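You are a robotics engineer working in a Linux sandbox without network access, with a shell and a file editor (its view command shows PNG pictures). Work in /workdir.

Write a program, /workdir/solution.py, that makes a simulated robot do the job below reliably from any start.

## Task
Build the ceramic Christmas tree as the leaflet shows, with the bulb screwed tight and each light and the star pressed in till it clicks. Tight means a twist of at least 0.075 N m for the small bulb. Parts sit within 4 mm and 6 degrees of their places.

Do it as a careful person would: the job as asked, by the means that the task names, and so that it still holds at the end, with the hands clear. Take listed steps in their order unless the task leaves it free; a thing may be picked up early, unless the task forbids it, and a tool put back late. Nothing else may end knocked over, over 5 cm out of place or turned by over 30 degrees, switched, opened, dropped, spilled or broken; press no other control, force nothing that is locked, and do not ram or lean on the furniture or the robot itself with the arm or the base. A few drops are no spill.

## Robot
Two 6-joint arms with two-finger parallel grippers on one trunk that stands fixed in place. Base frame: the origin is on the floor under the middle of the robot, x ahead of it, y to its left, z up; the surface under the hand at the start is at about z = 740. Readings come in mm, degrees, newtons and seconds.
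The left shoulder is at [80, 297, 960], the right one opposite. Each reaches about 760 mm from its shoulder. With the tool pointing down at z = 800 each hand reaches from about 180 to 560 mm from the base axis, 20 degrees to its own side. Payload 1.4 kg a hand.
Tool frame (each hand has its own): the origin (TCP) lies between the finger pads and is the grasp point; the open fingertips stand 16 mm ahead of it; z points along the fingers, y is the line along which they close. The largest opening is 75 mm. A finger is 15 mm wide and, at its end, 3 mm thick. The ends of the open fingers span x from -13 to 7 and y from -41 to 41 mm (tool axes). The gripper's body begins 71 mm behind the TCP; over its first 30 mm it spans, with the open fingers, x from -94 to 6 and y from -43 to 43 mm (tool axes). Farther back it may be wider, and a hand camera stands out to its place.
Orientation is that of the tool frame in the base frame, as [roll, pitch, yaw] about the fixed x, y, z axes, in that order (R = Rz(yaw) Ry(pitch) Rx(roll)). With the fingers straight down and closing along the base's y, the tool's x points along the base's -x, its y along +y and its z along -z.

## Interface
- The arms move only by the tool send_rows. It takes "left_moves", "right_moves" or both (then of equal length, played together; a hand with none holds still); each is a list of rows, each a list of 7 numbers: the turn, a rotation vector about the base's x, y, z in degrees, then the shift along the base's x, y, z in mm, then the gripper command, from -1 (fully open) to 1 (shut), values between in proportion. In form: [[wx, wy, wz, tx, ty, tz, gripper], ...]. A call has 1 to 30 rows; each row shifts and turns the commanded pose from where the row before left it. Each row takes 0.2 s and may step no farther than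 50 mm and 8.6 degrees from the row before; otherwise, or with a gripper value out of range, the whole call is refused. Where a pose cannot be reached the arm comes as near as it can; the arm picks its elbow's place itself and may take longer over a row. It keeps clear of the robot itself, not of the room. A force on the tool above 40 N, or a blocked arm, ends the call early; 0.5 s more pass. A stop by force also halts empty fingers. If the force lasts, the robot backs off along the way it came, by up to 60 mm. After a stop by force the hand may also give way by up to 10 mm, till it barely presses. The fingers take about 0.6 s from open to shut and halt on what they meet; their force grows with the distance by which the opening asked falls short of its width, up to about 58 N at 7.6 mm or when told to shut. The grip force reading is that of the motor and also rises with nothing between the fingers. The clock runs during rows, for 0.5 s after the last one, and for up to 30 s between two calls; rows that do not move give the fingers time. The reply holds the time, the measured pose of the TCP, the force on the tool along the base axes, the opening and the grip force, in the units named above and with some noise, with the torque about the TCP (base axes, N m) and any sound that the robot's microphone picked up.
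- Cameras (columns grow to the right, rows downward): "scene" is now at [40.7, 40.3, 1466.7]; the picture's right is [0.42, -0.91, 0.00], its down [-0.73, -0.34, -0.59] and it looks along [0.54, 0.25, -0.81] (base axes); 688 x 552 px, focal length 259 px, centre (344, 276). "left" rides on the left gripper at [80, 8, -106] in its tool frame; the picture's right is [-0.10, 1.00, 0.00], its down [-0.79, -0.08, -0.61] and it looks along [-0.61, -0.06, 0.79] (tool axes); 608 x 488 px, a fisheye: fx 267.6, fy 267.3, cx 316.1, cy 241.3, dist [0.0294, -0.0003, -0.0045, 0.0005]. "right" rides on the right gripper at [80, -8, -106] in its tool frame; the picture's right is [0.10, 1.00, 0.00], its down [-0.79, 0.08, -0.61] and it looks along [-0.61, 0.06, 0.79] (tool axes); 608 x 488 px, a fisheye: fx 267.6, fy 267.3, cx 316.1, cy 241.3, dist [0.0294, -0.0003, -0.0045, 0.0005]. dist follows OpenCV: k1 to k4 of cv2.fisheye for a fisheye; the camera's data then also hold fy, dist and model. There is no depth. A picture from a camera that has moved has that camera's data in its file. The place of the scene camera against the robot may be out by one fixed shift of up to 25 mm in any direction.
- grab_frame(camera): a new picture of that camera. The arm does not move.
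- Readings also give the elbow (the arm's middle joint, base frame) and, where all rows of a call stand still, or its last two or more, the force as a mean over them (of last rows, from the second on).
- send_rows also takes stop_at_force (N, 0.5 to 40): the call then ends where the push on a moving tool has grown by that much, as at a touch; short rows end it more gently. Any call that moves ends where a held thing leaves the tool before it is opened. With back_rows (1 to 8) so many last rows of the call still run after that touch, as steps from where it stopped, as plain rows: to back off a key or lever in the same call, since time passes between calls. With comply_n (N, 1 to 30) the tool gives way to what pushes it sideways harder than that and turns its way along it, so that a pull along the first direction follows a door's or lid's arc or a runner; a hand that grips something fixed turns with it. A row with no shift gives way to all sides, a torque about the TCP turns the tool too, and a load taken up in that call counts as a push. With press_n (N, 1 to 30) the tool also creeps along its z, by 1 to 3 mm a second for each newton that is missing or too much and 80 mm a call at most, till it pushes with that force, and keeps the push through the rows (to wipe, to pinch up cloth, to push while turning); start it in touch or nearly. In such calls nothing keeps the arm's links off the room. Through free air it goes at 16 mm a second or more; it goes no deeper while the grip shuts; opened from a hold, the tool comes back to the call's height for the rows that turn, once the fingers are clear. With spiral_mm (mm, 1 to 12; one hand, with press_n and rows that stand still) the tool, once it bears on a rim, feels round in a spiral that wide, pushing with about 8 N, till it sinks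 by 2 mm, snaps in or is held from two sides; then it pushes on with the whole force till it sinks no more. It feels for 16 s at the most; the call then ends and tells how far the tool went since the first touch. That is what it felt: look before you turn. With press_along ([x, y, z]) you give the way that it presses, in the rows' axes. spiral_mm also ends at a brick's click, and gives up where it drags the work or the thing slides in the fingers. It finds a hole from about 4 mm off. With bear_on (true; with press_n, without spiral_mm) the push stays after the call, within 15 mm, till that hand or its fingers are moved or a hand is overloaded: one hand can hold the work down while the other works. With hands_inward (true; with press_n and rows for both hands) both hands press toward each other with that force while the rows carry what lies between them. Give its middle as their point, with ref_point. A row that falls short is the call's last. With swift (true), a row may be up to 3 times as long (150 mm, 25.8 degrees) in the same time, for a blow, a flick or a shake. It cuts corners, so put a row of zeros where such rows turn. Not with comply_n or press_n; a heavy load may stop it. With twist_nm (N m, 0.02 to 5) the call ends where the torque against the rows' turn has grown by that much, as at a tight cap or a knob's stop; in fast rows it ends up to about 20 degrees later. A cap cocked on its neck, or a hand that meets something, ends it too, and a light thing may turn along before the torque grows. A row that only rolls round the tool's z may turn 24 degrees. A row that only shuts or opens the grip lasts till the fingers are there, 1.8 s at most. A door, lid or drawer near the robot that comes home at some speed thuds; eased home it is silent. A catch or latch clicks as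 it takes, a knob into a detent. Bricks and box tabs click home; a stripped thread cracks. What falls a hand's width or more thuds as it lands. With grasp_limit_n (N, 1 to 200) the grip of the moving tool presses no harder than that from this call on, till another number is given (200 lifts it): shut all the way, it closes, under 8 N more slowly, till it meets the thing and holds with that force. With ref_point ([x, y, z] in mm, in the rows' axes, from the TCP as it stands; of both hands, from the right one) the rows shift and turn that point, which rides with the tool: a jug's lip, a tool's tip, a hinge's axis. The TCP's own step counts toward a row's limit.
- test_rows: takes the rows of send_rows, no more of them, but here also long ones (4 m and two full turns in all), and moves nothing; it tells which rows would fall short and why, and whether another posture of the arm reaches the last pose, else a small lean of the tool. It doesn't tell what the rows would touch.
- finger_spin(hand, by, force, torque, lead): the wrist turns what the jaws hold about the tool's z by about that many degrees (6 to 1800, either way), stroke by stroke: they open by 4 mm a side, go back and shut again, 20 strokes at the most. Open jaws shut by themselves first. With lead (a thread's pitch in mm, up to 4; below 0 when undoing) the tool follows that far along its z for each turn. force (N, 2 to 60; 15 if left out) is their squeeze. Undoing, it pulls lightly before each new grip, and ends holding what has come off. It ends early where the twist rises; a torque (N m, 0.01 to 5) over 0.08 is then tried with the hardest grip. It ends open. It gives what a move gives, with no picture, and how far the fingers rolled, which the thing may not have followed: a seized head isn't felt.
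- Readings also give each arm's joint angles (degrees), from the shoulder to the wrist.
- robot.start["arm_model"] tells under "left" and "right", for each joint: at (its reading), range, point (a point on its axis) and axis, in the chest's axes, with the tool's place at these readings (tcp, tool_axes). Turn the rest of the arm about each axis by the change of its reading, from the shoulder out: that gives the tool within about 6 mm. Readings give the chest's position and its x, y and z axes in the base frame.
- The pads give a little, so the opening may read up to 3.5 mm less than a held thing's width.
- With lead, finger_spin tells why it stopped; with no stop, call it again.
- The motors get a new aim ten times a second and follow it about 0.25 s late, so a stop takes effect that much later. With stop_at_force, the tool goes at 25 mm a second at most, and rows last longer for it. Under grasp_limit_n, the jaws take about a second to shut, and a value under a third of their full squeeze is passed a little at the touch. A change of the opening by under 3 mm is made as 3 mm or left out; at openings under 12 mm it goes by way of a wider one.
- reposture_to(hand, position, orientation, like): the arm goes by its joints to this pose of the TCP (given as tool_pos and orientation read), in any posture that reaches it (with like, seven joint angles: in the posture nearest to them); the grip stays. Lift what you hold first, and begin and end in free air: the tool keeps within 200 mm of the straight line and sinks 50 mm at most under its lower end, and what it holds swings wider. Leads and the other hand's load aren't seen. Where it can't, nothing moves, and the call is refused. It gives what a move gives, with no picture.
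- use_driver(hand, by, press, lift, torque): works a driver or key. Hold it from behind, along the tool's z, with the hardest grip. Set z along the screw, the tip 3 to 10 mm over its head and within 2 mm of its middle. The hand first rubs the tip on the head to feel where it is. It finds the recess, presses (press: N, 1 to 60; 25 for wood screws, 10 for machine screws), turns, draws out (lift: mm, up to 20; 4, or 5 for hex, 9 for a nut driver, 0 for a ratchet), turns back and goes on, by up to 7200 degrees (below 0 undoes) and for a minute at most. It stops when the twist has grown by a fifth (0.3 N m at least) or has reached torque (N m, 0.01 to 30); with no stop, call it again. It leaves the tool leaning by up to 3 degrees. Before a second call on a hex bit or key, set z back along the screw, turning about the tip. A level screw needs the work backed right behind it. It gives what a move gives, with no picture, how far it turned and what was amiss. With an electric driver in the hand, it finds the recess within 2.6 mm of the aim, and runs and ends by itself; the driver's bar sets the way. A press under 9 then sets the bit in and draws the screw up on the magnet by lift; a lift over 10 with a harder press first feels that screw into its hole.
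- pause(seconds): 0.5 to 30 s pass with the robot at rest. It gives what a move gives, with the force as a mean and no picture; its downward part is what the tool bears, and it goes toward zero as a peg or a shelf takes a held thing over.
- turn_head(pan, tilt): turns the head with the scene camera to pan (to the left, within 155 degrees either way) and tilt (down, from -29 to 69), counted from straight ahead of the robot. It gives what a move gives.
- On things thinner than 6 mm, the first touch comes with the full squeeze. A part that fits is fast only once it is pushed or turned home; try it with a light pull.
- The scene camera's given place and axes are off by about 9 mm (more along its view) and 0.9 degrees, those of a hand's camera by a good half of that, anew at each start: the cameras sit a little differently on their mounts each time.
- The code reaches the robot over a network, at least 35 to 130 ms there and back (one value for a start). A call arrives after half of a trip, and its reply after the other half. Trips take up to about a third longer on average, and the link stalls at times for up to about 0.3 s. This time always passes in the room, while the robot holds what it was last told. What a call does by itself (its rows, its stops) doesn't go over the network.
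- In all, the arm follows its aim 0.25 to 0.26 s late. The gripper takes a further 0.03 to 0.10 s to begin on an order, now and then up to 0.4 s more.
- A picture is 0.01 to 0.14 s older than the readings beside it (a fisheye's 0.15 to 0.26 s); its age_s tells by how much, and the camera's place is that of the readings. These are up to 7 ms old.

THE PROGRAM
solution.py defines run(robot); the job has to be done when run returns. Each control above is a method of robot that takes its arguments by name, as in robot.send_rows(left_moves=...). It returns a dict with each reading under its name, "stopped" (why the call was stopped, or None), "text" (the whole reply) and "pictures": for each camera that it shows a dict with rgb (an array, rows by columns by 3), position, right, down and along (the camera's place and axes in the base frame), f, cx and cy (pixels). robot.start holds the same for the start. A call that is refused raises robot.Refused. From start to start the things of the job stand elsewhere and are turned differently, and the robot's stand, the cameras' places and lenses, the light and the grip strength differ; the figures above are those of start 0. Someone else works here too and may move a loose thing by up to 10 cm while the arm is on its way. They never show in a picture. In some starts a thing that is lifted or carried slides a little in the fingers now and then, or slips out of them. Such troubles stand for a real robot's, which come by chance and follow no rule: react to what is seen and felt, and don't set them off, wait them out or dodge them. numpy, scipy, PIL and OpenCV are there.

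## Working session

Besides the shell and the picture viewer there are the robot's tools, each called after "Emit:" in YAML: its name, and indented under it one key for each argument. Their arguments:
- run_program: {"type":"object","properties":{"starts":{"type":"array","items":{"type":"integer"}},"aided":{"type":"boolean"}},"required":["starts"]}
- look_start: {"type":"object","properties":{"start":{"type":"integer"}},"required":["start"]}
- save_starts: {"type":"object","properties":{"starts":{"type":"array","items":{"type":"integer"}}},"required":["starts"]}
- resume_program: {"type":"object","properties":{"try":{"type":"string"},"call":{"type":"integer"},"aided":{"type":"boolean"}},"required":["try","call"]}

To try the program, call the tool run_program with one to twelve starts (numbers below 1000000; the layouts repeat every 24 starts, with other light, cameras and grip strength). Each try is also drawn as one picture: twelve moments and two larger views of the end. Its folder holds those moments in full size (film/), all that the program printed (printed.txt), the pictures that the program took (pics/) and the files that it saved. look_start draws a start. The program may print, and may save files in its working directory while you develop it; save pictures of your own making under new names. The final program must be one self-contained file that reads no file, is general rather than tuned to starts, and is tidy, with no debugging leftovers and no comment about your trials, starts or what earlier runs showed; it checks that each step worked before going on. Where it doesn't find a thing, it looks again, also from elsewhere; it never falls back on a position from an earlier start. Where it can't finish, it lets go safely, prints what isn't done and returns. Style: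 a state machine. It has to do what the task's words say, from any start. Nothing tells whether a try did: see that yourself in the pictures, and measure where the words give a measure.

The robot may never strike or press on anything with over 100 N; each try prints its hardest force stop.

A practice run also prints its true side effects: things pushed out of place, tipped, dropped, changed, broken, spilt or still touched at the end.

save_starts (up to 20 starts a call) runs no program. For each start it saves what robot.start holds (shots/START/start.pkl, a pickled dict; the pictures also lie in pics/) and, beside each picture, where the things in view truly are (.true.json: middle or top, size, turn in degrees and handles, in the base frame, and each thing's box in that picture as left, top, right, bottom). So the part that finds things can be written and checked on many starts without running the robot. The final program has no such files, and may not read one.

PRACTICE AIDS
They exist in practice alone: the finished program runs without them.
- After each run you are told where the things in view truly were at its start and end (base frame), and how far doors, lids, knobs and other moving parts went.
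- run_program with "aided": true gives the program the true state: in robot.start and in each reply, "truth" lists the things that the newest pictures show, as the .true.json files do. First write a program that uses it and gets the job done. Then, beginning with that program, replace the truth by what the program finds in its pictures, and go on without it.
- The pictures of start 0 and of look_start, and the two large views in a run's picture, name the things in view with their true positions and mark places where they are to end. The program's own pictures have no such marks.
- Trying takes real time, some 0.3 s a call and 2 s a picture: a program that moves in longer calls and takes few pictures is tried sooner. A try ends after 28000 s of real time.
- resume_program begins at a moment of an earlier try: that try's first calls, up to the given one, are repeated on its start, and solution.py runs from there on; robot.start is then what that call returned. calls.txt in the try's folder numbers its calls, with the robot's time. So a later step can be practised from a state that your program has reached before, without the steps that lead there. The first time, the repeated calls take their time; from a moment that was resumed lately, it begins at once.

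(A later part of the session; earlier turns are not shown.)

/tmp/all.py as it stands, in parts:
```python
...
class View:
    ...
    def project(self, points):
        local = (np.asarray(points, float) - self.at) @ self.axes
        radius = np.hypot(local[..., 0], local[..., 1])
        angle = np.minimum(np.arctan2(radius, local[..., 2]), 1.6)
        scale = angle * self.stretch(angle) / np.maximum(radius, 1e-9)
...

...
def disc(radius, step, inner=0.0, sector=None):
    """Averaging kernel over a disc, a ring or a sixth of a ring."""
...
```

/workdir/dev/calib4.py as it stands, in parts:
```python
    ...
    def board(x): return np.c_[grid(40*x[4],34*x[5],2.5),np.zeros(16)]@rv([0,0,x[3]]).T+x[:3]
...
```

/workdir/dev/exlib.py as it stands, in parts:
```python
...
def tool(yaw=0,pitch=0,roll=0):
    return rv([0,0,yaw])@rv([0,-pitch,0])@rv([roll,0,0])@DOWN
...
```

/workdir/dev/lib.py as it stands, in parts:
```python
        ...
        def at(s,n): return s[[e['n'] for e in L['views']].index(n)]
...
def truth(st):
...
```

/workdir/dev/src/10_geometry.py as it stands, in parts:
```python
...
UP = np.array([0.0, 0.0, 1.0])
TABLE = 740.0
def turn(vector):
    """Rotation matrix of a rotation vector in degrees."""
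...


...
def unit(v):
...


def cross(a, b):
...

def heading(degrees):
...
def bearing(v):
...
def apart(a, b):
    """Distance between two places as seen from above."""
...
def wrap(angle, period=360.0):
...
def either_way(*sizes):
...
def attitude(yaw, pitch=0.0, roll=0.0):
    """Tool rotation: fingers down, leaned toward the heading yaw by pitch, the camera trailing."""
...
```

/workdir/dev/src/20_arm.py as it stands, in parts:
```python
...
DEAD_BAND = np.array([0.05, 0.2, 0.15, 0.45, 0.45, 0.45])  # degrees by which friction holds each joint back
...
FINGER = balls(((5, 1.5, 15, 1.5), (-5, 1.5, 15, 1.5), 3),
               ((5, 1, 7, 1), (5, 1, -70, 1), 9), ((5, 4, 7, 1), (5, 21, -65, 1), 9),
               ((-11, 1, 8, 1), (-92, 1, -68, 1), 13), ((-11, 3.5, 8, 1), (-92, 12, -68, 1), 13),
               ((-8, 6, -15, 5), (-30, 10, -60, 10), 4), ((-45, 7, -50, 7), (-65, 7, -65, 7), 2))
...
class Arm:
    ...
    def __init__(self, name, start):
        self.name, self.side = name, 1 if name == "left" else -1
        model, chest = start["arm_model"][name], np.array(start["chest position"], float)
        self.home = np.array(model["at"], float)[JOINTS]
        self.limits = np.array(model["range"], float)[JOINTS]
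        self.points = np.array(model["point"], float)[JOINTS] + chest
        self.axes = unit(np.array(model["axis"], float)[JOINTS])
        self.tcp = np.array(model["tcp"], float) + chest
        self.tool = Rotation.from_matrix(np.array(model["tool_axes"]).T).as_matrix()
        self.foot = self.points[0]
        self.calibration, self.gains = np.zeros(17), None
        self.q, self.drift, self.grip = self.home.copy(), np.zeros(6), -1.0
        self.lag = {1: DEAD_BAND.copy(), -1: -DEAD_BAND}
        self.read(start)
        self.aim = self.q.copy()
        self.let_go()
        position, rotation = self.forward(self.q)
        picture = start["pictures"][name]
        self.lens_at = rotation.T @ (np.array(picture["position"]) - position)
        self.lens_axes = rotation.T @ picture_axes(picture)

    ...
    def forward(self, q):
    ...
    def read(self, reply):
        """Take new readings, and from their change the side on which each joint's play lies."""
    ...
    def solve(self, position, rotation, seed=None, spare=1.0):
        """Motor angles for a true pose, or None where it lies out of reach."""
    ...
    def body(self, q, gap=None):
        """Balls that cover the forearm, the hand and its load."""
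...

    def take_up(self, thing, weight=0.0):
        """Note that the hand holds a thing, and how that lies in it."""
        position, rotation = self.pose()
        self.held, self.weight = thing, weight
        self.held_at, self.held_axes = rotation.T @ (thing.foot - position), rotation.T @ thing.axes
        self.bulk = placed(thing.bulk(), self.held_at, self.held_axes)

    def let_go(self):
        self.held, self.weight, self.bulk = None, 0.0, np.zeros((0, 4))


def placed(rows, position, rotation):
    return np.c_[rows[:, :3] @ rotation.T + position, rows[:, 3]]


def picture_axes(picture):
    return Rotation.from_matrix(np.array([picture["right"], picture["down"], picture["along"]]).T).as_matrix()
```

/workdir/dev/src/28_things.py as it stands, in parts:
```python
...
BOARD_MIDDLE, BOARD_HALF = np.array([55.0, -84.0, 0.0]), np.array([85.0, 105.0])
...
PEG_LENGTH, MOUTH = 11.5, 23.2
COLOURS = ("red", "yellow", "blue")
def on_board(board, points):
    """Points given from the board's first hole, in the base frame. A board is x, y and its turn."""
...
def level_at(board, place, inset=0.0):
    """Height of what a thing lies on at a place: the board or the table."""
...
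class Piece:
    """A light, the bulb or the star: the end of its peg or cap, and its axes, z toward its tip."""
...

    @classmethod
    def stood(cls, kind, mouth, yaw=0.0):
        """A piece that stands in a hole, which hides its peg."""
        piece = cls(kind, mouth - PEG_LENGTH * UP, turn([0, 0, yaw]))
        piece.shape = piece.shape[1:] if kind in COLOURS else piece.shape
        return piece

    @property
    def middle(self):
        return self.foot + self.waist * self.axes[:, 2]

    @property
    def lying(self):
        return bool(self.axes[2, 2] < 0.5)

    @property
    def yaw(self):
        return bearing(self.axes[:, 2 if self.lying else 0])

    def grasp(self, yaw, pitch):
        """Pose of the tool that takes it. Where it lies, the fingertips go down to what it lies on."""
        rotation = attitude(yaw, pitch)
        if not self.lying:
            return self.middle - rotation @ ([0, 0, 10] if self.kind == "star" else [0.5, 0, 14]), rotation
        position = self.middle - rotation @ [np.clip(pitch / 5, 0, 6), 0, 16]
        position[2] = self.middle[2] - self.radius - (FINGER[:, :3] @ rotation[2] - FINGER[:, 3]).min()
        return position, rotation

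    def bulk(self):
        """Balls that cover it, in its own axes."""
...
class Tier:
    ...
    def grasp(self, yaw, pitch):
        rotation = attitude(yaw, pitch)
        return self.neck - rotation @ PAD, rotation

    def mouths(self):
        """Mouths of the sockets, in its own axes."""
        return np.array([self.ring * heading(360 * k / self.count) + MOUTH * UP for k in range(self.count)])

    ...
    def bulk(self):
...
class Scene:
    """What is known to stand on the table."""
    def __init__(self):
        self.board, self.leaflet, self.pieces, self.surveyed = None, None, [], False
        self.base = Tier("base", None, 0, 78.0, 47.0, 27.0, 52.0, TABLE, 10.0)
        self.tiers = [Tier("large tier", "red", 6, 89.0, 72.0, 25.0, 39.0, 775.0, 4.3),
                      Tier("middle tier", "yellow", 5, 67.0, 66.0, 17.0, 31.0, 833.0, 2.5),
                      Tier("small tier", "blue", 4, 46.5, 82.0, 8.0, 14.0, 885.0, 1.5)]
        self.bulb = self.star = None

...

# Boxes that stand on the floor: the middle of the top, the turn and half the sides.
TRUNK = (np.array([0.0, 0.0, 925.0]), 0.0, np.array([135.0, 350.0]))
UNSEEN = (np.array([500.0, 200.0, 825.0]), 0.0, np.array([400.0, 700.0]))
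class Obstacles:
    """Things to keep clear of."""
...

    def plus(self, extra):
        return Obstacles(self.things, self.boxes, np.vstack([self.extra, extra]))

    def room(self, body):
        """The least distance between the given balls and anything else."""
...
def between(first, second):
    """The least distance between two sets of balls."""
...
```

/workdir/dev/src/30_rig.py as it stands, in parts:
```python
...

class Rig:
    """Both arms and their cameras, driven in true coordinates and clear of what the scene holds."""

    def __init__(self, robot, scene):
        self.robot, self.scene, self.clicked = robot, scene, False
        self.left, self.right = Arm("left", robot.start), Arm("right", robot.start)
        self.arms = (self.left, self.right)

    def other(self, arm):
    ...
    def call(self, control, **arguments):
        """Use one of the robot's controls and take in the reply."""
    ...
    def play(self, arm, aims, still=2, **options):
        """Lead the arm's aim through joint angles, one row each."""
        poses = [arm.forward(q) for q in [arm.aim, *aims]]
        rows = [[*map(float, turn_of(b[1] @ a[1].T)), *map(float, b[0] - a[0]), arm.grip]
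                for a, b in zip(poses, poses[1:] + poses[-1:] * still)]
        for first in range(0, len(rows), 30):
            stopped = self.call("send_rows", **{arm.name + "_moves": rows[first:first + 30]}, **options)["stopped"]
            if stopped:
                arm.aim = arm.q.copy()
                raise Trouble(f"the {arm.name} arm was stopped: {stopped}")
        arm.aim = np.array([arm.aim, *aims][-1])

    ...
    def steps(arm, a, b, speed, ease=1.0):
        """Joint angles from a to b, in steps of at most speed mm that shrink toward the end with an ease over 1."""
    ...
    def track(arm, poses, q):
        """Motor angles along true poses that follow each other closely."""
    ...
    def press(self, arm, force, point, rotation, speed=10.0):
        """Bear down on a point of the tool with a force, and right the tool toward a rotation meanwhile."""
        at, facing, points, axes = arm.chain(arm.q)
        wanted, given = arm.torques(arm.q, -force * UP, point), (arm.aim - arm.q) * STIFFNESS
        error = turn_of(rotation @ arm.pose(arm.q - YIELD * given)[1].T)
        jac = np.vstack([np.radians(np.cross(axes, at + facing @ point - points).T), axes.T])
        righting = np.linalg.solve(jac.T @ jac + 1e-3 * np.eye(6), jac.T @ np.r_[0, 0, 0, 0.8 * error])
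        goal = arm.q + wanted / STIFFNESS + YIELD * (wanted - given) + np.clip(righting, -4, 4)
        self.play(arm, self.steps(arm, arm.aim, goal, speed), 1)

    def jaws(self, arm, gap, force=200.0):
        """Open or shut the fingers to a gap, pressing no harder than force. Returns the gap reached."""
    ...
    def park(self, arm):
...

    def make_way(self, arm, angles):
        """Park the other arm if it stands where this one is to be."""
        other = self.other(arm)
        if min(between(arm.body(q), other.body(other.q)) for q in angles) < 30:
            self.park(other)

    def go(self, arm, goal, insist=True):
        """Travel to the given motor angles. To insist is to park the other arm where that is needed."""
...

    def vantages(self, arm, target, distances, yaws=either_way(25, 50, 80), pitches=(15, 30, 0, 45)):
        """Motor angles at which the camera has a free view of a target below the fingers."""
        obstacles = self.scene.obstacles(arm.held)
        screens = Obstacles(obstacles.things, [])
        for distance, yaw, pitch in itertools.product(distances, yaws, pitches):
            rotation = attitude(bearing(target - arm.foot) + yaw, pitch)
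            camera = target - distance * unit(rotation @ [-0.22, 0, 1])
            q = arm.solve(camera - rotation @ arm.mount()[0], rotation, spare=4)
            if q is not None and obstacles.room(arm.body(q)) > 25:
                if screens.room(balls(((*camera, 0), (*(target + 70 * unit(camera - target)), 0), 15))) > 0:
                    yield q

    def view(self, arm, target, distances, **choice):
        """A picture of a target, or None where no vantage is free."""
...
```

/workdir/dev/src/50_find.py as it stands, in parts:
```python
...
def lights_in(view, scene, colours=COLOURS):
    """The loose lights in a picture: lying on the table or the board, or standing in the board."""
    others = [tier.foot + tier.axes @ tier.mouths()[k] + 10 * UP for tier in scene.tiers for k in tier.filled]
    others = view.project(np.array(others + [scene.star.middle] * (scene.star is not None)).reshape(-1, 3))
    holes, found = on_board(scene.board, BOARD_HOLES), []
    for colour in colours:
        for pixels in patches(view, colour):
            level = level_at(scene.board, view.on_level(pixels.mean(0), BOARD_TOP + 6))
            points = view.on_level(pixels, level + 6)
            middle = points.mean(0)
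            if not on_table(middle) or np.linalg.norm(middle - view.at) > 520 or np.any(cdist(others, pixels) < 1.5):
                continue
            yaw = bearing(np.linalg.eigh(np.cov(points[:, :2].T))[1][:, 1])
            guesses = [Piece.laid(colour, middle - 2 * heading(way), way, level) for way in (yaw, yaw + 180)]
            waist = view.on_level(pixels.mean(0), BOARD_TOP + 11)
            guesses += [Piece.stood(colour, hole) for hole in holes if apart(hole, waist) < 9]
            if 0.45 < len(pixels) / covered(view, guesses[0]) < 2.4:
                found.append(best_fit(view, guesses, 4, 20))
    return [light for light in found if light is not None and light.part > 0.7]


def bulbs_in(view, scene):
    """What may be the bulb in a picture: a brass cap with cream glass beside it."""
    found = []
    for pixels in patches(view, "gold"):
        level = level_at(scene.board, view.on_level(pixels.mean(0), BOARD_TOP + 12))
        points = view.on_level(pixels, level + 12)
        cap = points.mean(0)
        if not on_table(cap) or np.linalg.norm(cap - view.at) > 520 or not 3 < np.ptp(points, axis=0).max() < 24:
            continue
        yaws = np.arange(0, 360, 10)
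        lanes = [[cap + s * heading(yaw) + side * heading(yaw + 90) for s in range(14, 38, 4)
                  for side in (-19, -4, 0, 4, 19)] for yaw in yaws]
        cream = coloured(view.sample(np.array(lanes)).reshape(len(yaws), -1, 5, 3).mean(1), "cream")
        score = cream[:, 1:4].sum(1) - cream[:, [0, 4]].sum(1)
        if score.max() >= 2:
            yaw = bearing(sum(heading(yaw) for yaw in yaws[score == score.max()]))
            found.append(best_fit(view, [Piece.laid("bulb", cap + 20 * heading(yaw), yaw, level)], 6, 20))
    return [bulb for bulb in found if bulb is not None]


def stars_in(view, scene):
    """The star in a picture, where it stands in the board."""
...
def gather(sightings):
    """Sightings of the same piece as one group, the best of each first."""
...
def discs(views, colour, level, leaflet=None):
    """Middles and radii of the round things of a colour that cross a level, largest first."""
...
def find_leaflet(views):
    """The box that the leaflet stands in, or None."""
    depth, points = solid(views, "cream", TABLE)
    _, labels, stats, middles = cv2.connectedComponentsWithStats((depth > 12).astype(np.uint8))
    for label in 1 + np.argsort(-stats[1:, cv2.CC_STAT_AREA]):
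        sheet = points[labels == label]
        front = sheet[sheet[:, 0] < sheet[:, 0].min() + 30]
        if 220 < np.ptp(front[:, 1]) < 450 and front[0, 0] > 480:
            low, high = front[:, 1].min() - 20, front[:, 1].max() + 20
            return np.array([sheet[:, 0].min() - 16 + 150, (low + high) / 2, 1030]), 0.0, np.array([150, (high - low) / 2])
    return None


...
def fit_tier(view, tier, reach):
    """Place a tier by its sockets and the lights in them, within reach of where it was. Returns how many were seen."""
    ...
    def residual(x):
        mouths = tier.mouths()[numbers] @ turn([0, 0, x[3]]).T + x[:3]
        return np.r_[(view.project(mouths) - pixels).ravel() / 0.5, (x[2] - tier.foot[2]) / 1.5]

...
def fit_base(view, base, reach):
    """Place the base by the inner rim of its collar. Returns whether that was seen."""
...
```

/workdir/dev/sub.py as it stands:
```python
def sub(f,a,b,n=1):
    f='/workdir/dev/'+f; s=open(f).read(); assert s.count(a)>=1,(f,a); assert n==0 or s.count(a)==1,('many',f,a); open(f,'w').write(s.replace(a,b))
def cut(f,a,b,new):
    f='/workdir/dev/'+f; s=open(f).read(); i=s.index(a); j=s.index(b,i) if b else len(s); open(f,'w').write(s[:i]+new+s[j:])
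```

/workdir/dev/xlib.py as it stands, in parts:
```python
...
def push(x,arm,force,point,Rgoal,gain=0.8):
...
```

```bash
cd /workdir/dev; python3 - <<'E'
from sub import *
f='src/20_arm.py'
sub(f,'''        self.lag = {1: DEAD_BAND.copy(), -1: -DEAD_BAND}
''','''        self.lag, self.push = {1: DEAD_BAND.copy(), -1: -DEAD_BAND}, None
''')
cut(f,'    def take_up(','    def let_go(','''    def take_up(self, thing, weight=0.0):
        """Note that the hand holds a thing, and how that lies in it: the fingers have drawn it to their middle."""
        position, rotation = self.pose()
        axes = rotation.T @ thing.axes
        self.held, self.weight = thing, weight
        self.held_axes = turn(np.degrees(cross(axes[:, 2], unit(axes[:, 2] * [1, 0, 1])))) @ axes
        middle = rotation.T @ (thing.middle - position) * [1, 0, 1]
        self.held_at = middle - self.held_axes @ thing.axes.T @ (thing.middle - thing.foot)
        self.bulk = placed(thing.bulk(), self.held_at, self.held_axes)

    def holding_upright(self, foot, yaw):
        """Pose of the tool, at a heading, with which what it holds stands upright on a place."""
        down = -self.held_axes[:, 2]
        rotation = attitude(yaw, np.degrees(np.arctan2(down[0], down[2])))
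        return foot - rotation @ self.held_at, rotation

''')
f='src/28_things.py'
sub(f,'''    @property
    def neck(self):''','''    @property
    def level(self):
        return self.seat if self.stacked else TABLE

    @property
    def middle(self):''')
sub(f,'self.neck - rotation','self.middle - rotation')
sub(f,'''    def mouths(self):''','''    def at(self, place, sockets=1):
        """A copy that stands in the tree at a place with all its lights; with more sockets it covers any turn."""
        ghost = copy.copy(self)
        ghost.foot, ghost.count = np.r_[place[:2], self.seat], self.count * sockets
        ghost.filled = range(ghost.count)
        return ghost

    def mouths(self):''')
sub(f,'''        self.board, self.leaflet, self.pieces, self.surveyed = None, None, [], False
''','''        self.board, self.leaflet, self.extent, self.pieces = None, None, None, []
''')
cut(f,'        self.bulb = self.star = None','# Boxes that','''        self.fitted = []

    def loose(self, *kinds):
        return [piece for piece in self.pieces if piece.kind in kinds]

    def obstacles(self, *without):
        things = [t for t in [self.base, *self.tiers, *self.pieces, *self.fitted]
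                  if t.foot is not None and t not in without]
        boxes = [TRUNK] + [self.leaflet] * (self.leaflet is not None)
        if self.extent is None:
            return Obstacles(things, boxes + [UNSEEN])
        return Obstacles(things, boxes + [(on_board(self.board, BOARD_MIDDLE), self.board[2], BOARD_HALF)])

    def places(self):
        """Level places to lay a piece on: on the board first, then on the table among where things were seen."""
        places = list(on_board(self.board, [(x, y, 0) for x in (10, 55, 100) for y in (-150, -105, -60, -20)]))
        table = [np.array([x, y, TABLE]) for x in range(270, 600, 45) for y in range(-330, 400, 45)]
        table = [place for place in table if level_at(self.board, place, -35) == TABLE
                 and cv2.pointPolygonTest(self.extent, tuple(place[:2]), False) > 0]
        return places + sorted(table, key=lambda place: apart(place, places[1]))


''')
sub(f,'''    def plus(self, extra):
        return Obstacles(self.things, self.boxes, np.vstack([self.extra, extra]))
''','''    def plus(self, extra=np.zeros((0, 4)), things=()):
        return Obstacles([*self.things, *things], self.boxes, np.vstack([self.extra, extra]))
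''')
f='src/50_find.py'
sub(f,'''    others = view.project(np.array(others + [scene.star.middle] * (scene.star is not None)).reshape(-1, 3))
''','''    others += [piece.middle for piece in scene.loose("star") + scene.fitted]
    others = view.project(np.array(others).reshape(-1, 3))
''')
sub(f,'(x[2] - tier.foot[2]) / 1.5]','(x[2] - tier.level) / 2.5]')
sub(f,'return [bulb for bulb in found if bulb is not None]','return [bulb for bulb in found if bulb is not None and bulb.part > 0.75]')
sub(f,'''            return np.array([sheet[:, 0].min() - 16 + 150, (low + high) / 2, 1030]), 0.0, np.array([150, (high - low) / 2])
''','''            top = np.array([sheet[:, 0].min() + 134, (low + high) / 2, 1030])
            return top, 0.0, np.array([150, (high - low) / 2])
''')
s=open('src/50_find.py').read()
s+='''

def pieces_in(view, scene, kind):
    if kind in COLOURS:
        return lights_in(view, scene, [kind])
    return bulbs_in(view, scene) if kind == "bulb" else stars_in(view, scene)


def find_again(view, scene, thing):
    """Place a thing anew by a close picture, also where it has been moved meanwhile. Returns whether it was seen."""
    if thing is scene.base:
        return fit_base(view, thing, 10) and fit_base(view, thing, 2)
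    if isinstance(thing, Tier):
        return (fit_tier(view, thing, 20) or fit_tier(view, thing, 115)) and fit_tier(view, thing, 6) > 0
    others = [piece for piece in scene.loose(thing.kind) if piece is not thing]
    seen = [piece for piece in pieces_in(view, scene, thing.kind) if apart(piece.middle, thing.middle) < 130
            and all(apart(piece.middle, other.middle) > 20 for other in others)]
    if seen:
        nearest = min(seen, key=lambda piece: apart(piece.middle, thing.middle))
        thing.foot, thing.axes, thing.shape = nearest.foot, nearest.axes, nearest.shape
    return bool(seen)


def take_stock(scene, views):
    """Fill the scene with what a set of pictures shows."""
    def nearest_views(thing):
        return sorted(views, key=lambda view: np.linalg.norm(view.at - thing.foot))[:4]

    scene.leaflet, base = scene.leaflet or find_leaflet(views), scene.base
    stacked = [tier for tier in scene.tiers if tier.stacked]
    if stacked:
        if any(find_again(view, scene, stacked[-1]) for view in nearest_views(stacked[-1])):
            for thing in [base, *stacked, *scene.fitted]:
                thing.foot[:2] = stacked[-1].foot[:2]
    else:
        for middle, radius in discs(views, "cream", 758, scene.leaflet):
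            base.foot = np.r_[middle[:2], TABLE]
            if 50 < radius < 85 and any(fit_base(view, base, 14) for view in nearest_views(base)):
                break
        else:
            base.foot = None
    green = discs(views, "green", 762, scene.leaflet)
    for tier in scene.tiers[len(stacked):]:
        for middle, radius in sorted(green, key=lambda disc: abs(disc[1] - 0.78 * tier.ring)):
            tier.foot = np.r_[middle[:2], TABLE]
            if (not stacked or apart(middle, base.foot) > 110) and abs(radius - 0.78 * tier.ring) < 14:
                if any(fit_tier(view, tier, 30) > 1 for view in nearest_views(tier)):
                    break
        else:
            tier.foot = None
    scene.pieces = []
    for kind in {"star", "bulb"} - {piece.kind for piece in scene.fitted}:
        groups = gather([piece for view in views for piece in pieces_in(view, scene, kind)])
        scene.pieces += [max(groups, key=len)[0]] if groups else []
    rounds = [thing for thing in [base, *scene.tiers] if thing.foot is not None]
    for group in gather([light for view in views for light in lights_in(view, scene)]):
        light = next((light for light in group if not light.lying and light.part > 0.9), group[0])
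        if (len(group) > 1 or light.part > 0.85) and all(apart(light.middle, t.foot) > 0.8 * t.ring for t in rounds):
            scene.pieces.append(light)
    if scene.extent is None:
        corners = on_board(scene.board, BOARD_MIDDLE + [(*(BOARD_HALF * [i, j]), 0) for i in (-1, 1) for j in (-1, 1)])
        seen = np.vstack([corners, *[thing.foot for thing in rounds + scene.pieces]])
        scene.extent = cv2.convexHull(seen[:, :2].astype(np.float32))
'''
open('src/50_find.py','w').write(s)

f='src/30_rig.py'
sub(f,'''class Rig:''','''class Moved(Trouble):
    """A thing was seen to lie otherwise than was planned for."""


class Rig:''')
sub(f,'''        self.play(arm, self.steps(arm, arm.aim, goal, speed), 1)

''','''        arm.push = force, point, rotation
        self.play(arm, self.steps(arm, arm.aim, goal, speed), 1)

    def ease(self, arm):
        """Take a push off, little by little."""
        while arm.push and arm.push[0] > 0:
            self.press(arm, max(arm.push[0] - 8, 0), *arm.push[1:])
        arm.push = None

''')
sub(f,'''                arm.aim = arm.q.copy()
''','''                arm.aim, arm.push = arm.q.copy(), None
''')
sub(f,'''    def make_way(self''','''    def reset(self, arm):
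        """Park, and give the arm its aim outright: a stop leaves it unknown where exactly the aim lies."""
        self.park(arm)
        position, rotation = arm.forward(arm.aim)
        self.call("reposture_to", hand=arm.name, position=position.tolist(),
                  orientation=Rotation.from_matrix(rotation).as_euler("xyz", degrees=True).tolist(),
                  like=np.insert(arm.aim, 2, 0).tolist())

    def make_way(self''')
sub(f,'''    def vantages(self''','''    def hover(self, arm, pose, rise, insist=True):
        """Travel to a place straight above a pose."""
        self.go(arm, self.track(arm, [(pose[0] + rise * UP, pose[1])], arm.home)[0], insist)

    def vantages(self''')
E
cat > src/55_plan.py <<'E'


# ---------------------------------------------------------------- planning

Grasp = collections.namedtuple("Grasp", "arm yaw pitch gap")
# Pitches of the right hand as it sets a piece in upright. The higher tiers leave less room beside the left hand.
SETTING_PITCHES = {"bulb": (55, 65), "red": (55, 65, 50), "yellow": (55, 65, 50), "blue": (65,), "star": (55, 45)}
HOLDING_PITCH = 25
RISE = 45.0


def fits(arm, pose, gap, obstacles, rise=RISE):
    """Whether an arm can come straight down on a pose, with room to spare."""
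    position, rotation = pose
    hand = arm.hand(position + 4 * UP, rotation, gap)
    hand[2 * len(FINGER):, 3] += 7
    if obstacles.room(hand) < 3:
        return False
    low = arm.solve(position, rotation, spare=4)
    high = None if low is None else arm.solve(position + rise * UP, rotation, low, spare=4)
    return high is not None and min(obstacles.room(arm.body(high, gap)), obstacles.room(arm.body(low)[-6:])) > 8


def grasps(thing, ways, obstacles):
    """Those of the ways (arm, heading and pitch) in which a thing can be taken."""
    gaps = (75,) if isinstance(thing, Tier) else (40, 34) if thing.kind == "bulb" else (28, 21)
    for gap, (arm, yaw, pitch) in itertools.product(gaps, ways):
        if fits(arm, thing.grasp(yaw, pitch), gap, obstacles):
            yield Grasp(arm, yaw, pitch, gap)


def laying(laid, axis):
    """Pose of the tool that lays a piece down, from the way the piece's axis runs in the tool."""
    tilt = np.degrees(np.arctan2(axis[2], -axis[0]))
    yaw, tilt = (laid.yaw, tilt - laid.droop) if abs(tilt) < 90 else (laid.yaw + 180, wrap(tilt + 180) + laid.droop)
    position, rotation = laid.grasp(yaw, np.clip(tilt, -35, 45))
    return position + (1.0 + 0.3 * max(-35 - tilt, 0)) * UP, rotation


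class Planner:
    """Chooses grasps and places."""

    def __init__(self, scene, left, right):
        self.scene, self.left, self.right = scene, left, right

    def for_setting(self, piece, obstacles):
        """A grasp with which the right hand can set the piece in, or None."""
        pitches, outward = SETTING_PITCHES[piece.kind], bearing(piece.foot - self.right.foot)
        if piece.lying:
            ways = [(self.right, piece.yaw, pitch - 90) for pitch in pitches if pitch >= 55]
        else:
            yaws = (piece.yaw, piece.yaw + 180) if piece.kind == "star" else outward + np.array(either_way(25, 50, 75))
            ways = [(self.right, yaw, pitch) for pitch in pitches for yaw in yaws]
        return next(grasps(piece, ways, obstacles), None)

    def for_moving(self, piece, obstacles):
        """Grasps with which the piece can be lifted and laid down, the better first."""
        arms = sorted((self.left, self.right), key=lambda arm: apart(arm.foot, piece.foot))
        if not piece.lying:
            yield from grasps(piece, [(arm, bearing(piece.foot - arm.foot) + yaw, pitch) for pitch in (50, 45)
                                      for arm in arms for yaw in either_way(25, 50, 75)], obstacles)
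            return
        for skew in either_way(15, 30):
            yield from grasps(piece, [(arm, piece.yaw + way + skew, pitch) for pitch in (10, 25, -10, 35, 45, -25, -35)
                                      for arm in arms for way in (0, 180)], obstacles)

    def resting_places(self, piece, obstacles):
        """The piece laid in free places, so that the right hand can take it from there for setting."""
        for place in self.scene.places():
            if obstacles.room(np.array([[*place[:2], place[2] + 48, 0]])) > 44:
                for yaw in bearing(place - self.right.foot) + np.array([-90, 90, -70, 70, -105, 105]):
                    laid = Piece.laid(piece.kind, place, yaw, place[2])
                    grasp = self.for_setting(laid, obstacles)
                    if grasp and grasp.gap > 25 and between(placed(laid.bulk(), laid.foot, laid.axes),
                                                            obstacles.balls) > 22:
                        yield laid

    def detour(self, piece, later=()):
        """A grasp, and a place from which the piece can be set in even once the later things stand. Or None."""
        obstacles = self.scene.obstacles(piece)
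        places = self.resting_places(piece, obstacles.plus(things=later))
        for grasp in itertools.islice(self.for_moving(piece, obstacles), 8):
            places, fresh = itertools.tee(places)
            for laid in fresh:
                pose = laying(laid, attitude(grasp.yaw, grasp.pitch).T @ piece.axes[:, 2])
                if fits(grasp.arm, pose, grasp.gap, obstacles):
                    return grasp, laid
        return None

    def for_carrying(self, tier, foot, yaw):
        """A grasp on a tier or the base, and a heading near yaw at which it can be set on a place. Or None."""
        arm, goal = self.left, copy.copy(tier)
        goal.foot, obstacles = foot, self.scene.obstacles(tier)
        ways = [(arm, bearing(tier.foot - arm.foot) + side, pitch) for pitch in (20, 30, 10, 40, 50, 60, 70, 80)
                for side in either_way(20, 45)]
        for grasp in grasps(tier, ways, obstacles):
            for side in either_way(20, 40, 60):
                if fits(arm, goal.grasp(yaw + side, grasp.pitch), 60, obstacles, 75):
                    return grasp, yaw + side
        return None

    def station(self, place, obstacles):
        """Bearing from a tree at this place on which the right hand can set in all lights and the star, or None."""
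        for station in bearing(self.right.foot - place) + np.array(either_way(10, 20, 30)):
            poses = [(self.left, np.r_[place[:2], 820], attitude(bearing(place - self.left.foot)))]
            for tier in self.scene.tiers:
                ghost, mouth = tier.at(place), np.r_[place[:2], tier.seat + MOUTH] + tier.ring * heading(station)
                poses += [(self.left, *ghost.grasp(station + 90 + turn_by, HOLDING_PITCH))
                          for turn_by in (0, 360 / tier.count)]
                poses += [(self.right, *Piece.stood(tier.colour, mouth).grasp(station + 180, pitch))
                          for pitch in SETTING_PITCHES[tier.colour][:2]]
            star = Piece.stood("star", ghost.foot + ghost.height * UP)
            poses.append((self.right, *star.grasp(station + 180, SETTING_PITCHES["star"][0])))
            if all(fits(arm, pose, 60, obstacles) for arm, *pose in poses):
                return station
        return None

    def site(self):
        """The nearest place for the base at which both arms can do all their work, and its station. Or None."""
        scene, base = self.scene, self.scene.base
        fixed = scene.obstacles(base, *[piece for piece in scene.pieces if piece.kind != "star"], *scene.fitted)

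        def cost(place):
            return apart(place, base.foot) + 40 * len(self.in_the_way(place))

        grid = [base.foot + [x, y, 0] for x in range(-156, 100, 12) for y in range(-156, 157, 12)]
        for place in sorted(grid, key=cost):
            moved = apart(place, base.foot) > 1
            rim = np.array([[*place[:2], 790, 0]]) + [[*(85 * heading(a)), 0] for a in range(0, 360, 15)]
            if 330 < apart(place, self.left.foot) < 470 - 15 * moved and apart(place, self.right.foot) < 725 - 20 * moved:
                if not moved or (fixed.room(rim - [0, 0, 28, 0]) > 15 and fixed.room(rim) > 25):
                    station = self.station(place, fixed)
                    if station is not None:
                        return place, station
        return None

    def in_the_way(self, place):
        """The pieces that the base would come near on its way to a place."""
        start = self.scene.base.foot
        way = np.linspace(start, place, 8)[:, :2]
        return [piece for piece in self.scene.pieces if apart(place, start) > 1
                and cdist(way, placed(piece.bulk(), piece.foot, piece.axes)[:, :2]).min() < 90]
E
cat > t_plan.py <<'E'
from lib import *
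import time
def scene_of(st):
    T=truth(st); sc=Scene(); 
    for t in T:
        n=t['name']; c=np.array(t['centre'],float)
        if 'board' in n: b=t; sc.board=np.r_[c[:2]-(turn([0,0,0])@BOARD_MIDDLE)[:2],0]
    return T,sc
if __name__=='__main__':
  print([ (t['name'],t['centre'],t.get('yaw'),t.get('tilt')) for t in truth(1)]); print([len(truth(s)) for s in range(24)]); print(set(t['name'] for s in range(24) for t in truth(s)))
E
python3 t_plan.py
```

```text
[('tree base', [463.0, 249.0, 763.0], -85.0, 0), ('large tree tier', [575.0, 447.0, 776.0], -7.0, 0), ('middle tree tier', [379.0, 657.0, 773.0], -32.0, 0), ('small tree tier', [622.0, 638.0, 781.0], 41.0, 0), ('small bulb', [328.0, 140.0, 751.0], 146.0, 94), ('red peg light', [334.0, 205.0, 746.0], -5.0, 90), ('red peg light', [586.0, 240.0, 746.0], -103.0, 90), ('red peg light', [292.0, 2.0, 746.0], 59.0, 90), ('red peg light', [356.0, 27.0, 746.0], -178.0, 90), ('red peg light', [526.0, 130.0, 746.0], -3.0, 90), ('red peg light', [454.0, 136.0, 746.0], 101.0, 90), ('yellow peg light', [288.0, 375.0, 746.0], 110.0, 90), ('yellow peg light', [608.0, 168.0, 746.0], 75.0, 90), ('yellow peg light', [393.0, -211.0, 746.0], 61.0, 90), ('yellow peg light', [600.0, -24.0, 746.0], -87.0, 90), ('yellow peg light', [395.0, -110.0, 768.0], 85.0, 0)]
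[16, 16, 16, 16, 16, 16, 16, 16, 16, 16, 16, 16, 16, 16, 16, 16, 16, 16, 16, 16, 16, 16, 16, 16]
{'large tree tier', 'small bulb', 'red peg light', 'yellow peg light', 'small tree tier', 'blue peg light', 'tree base', 'middle tree tier'}
```

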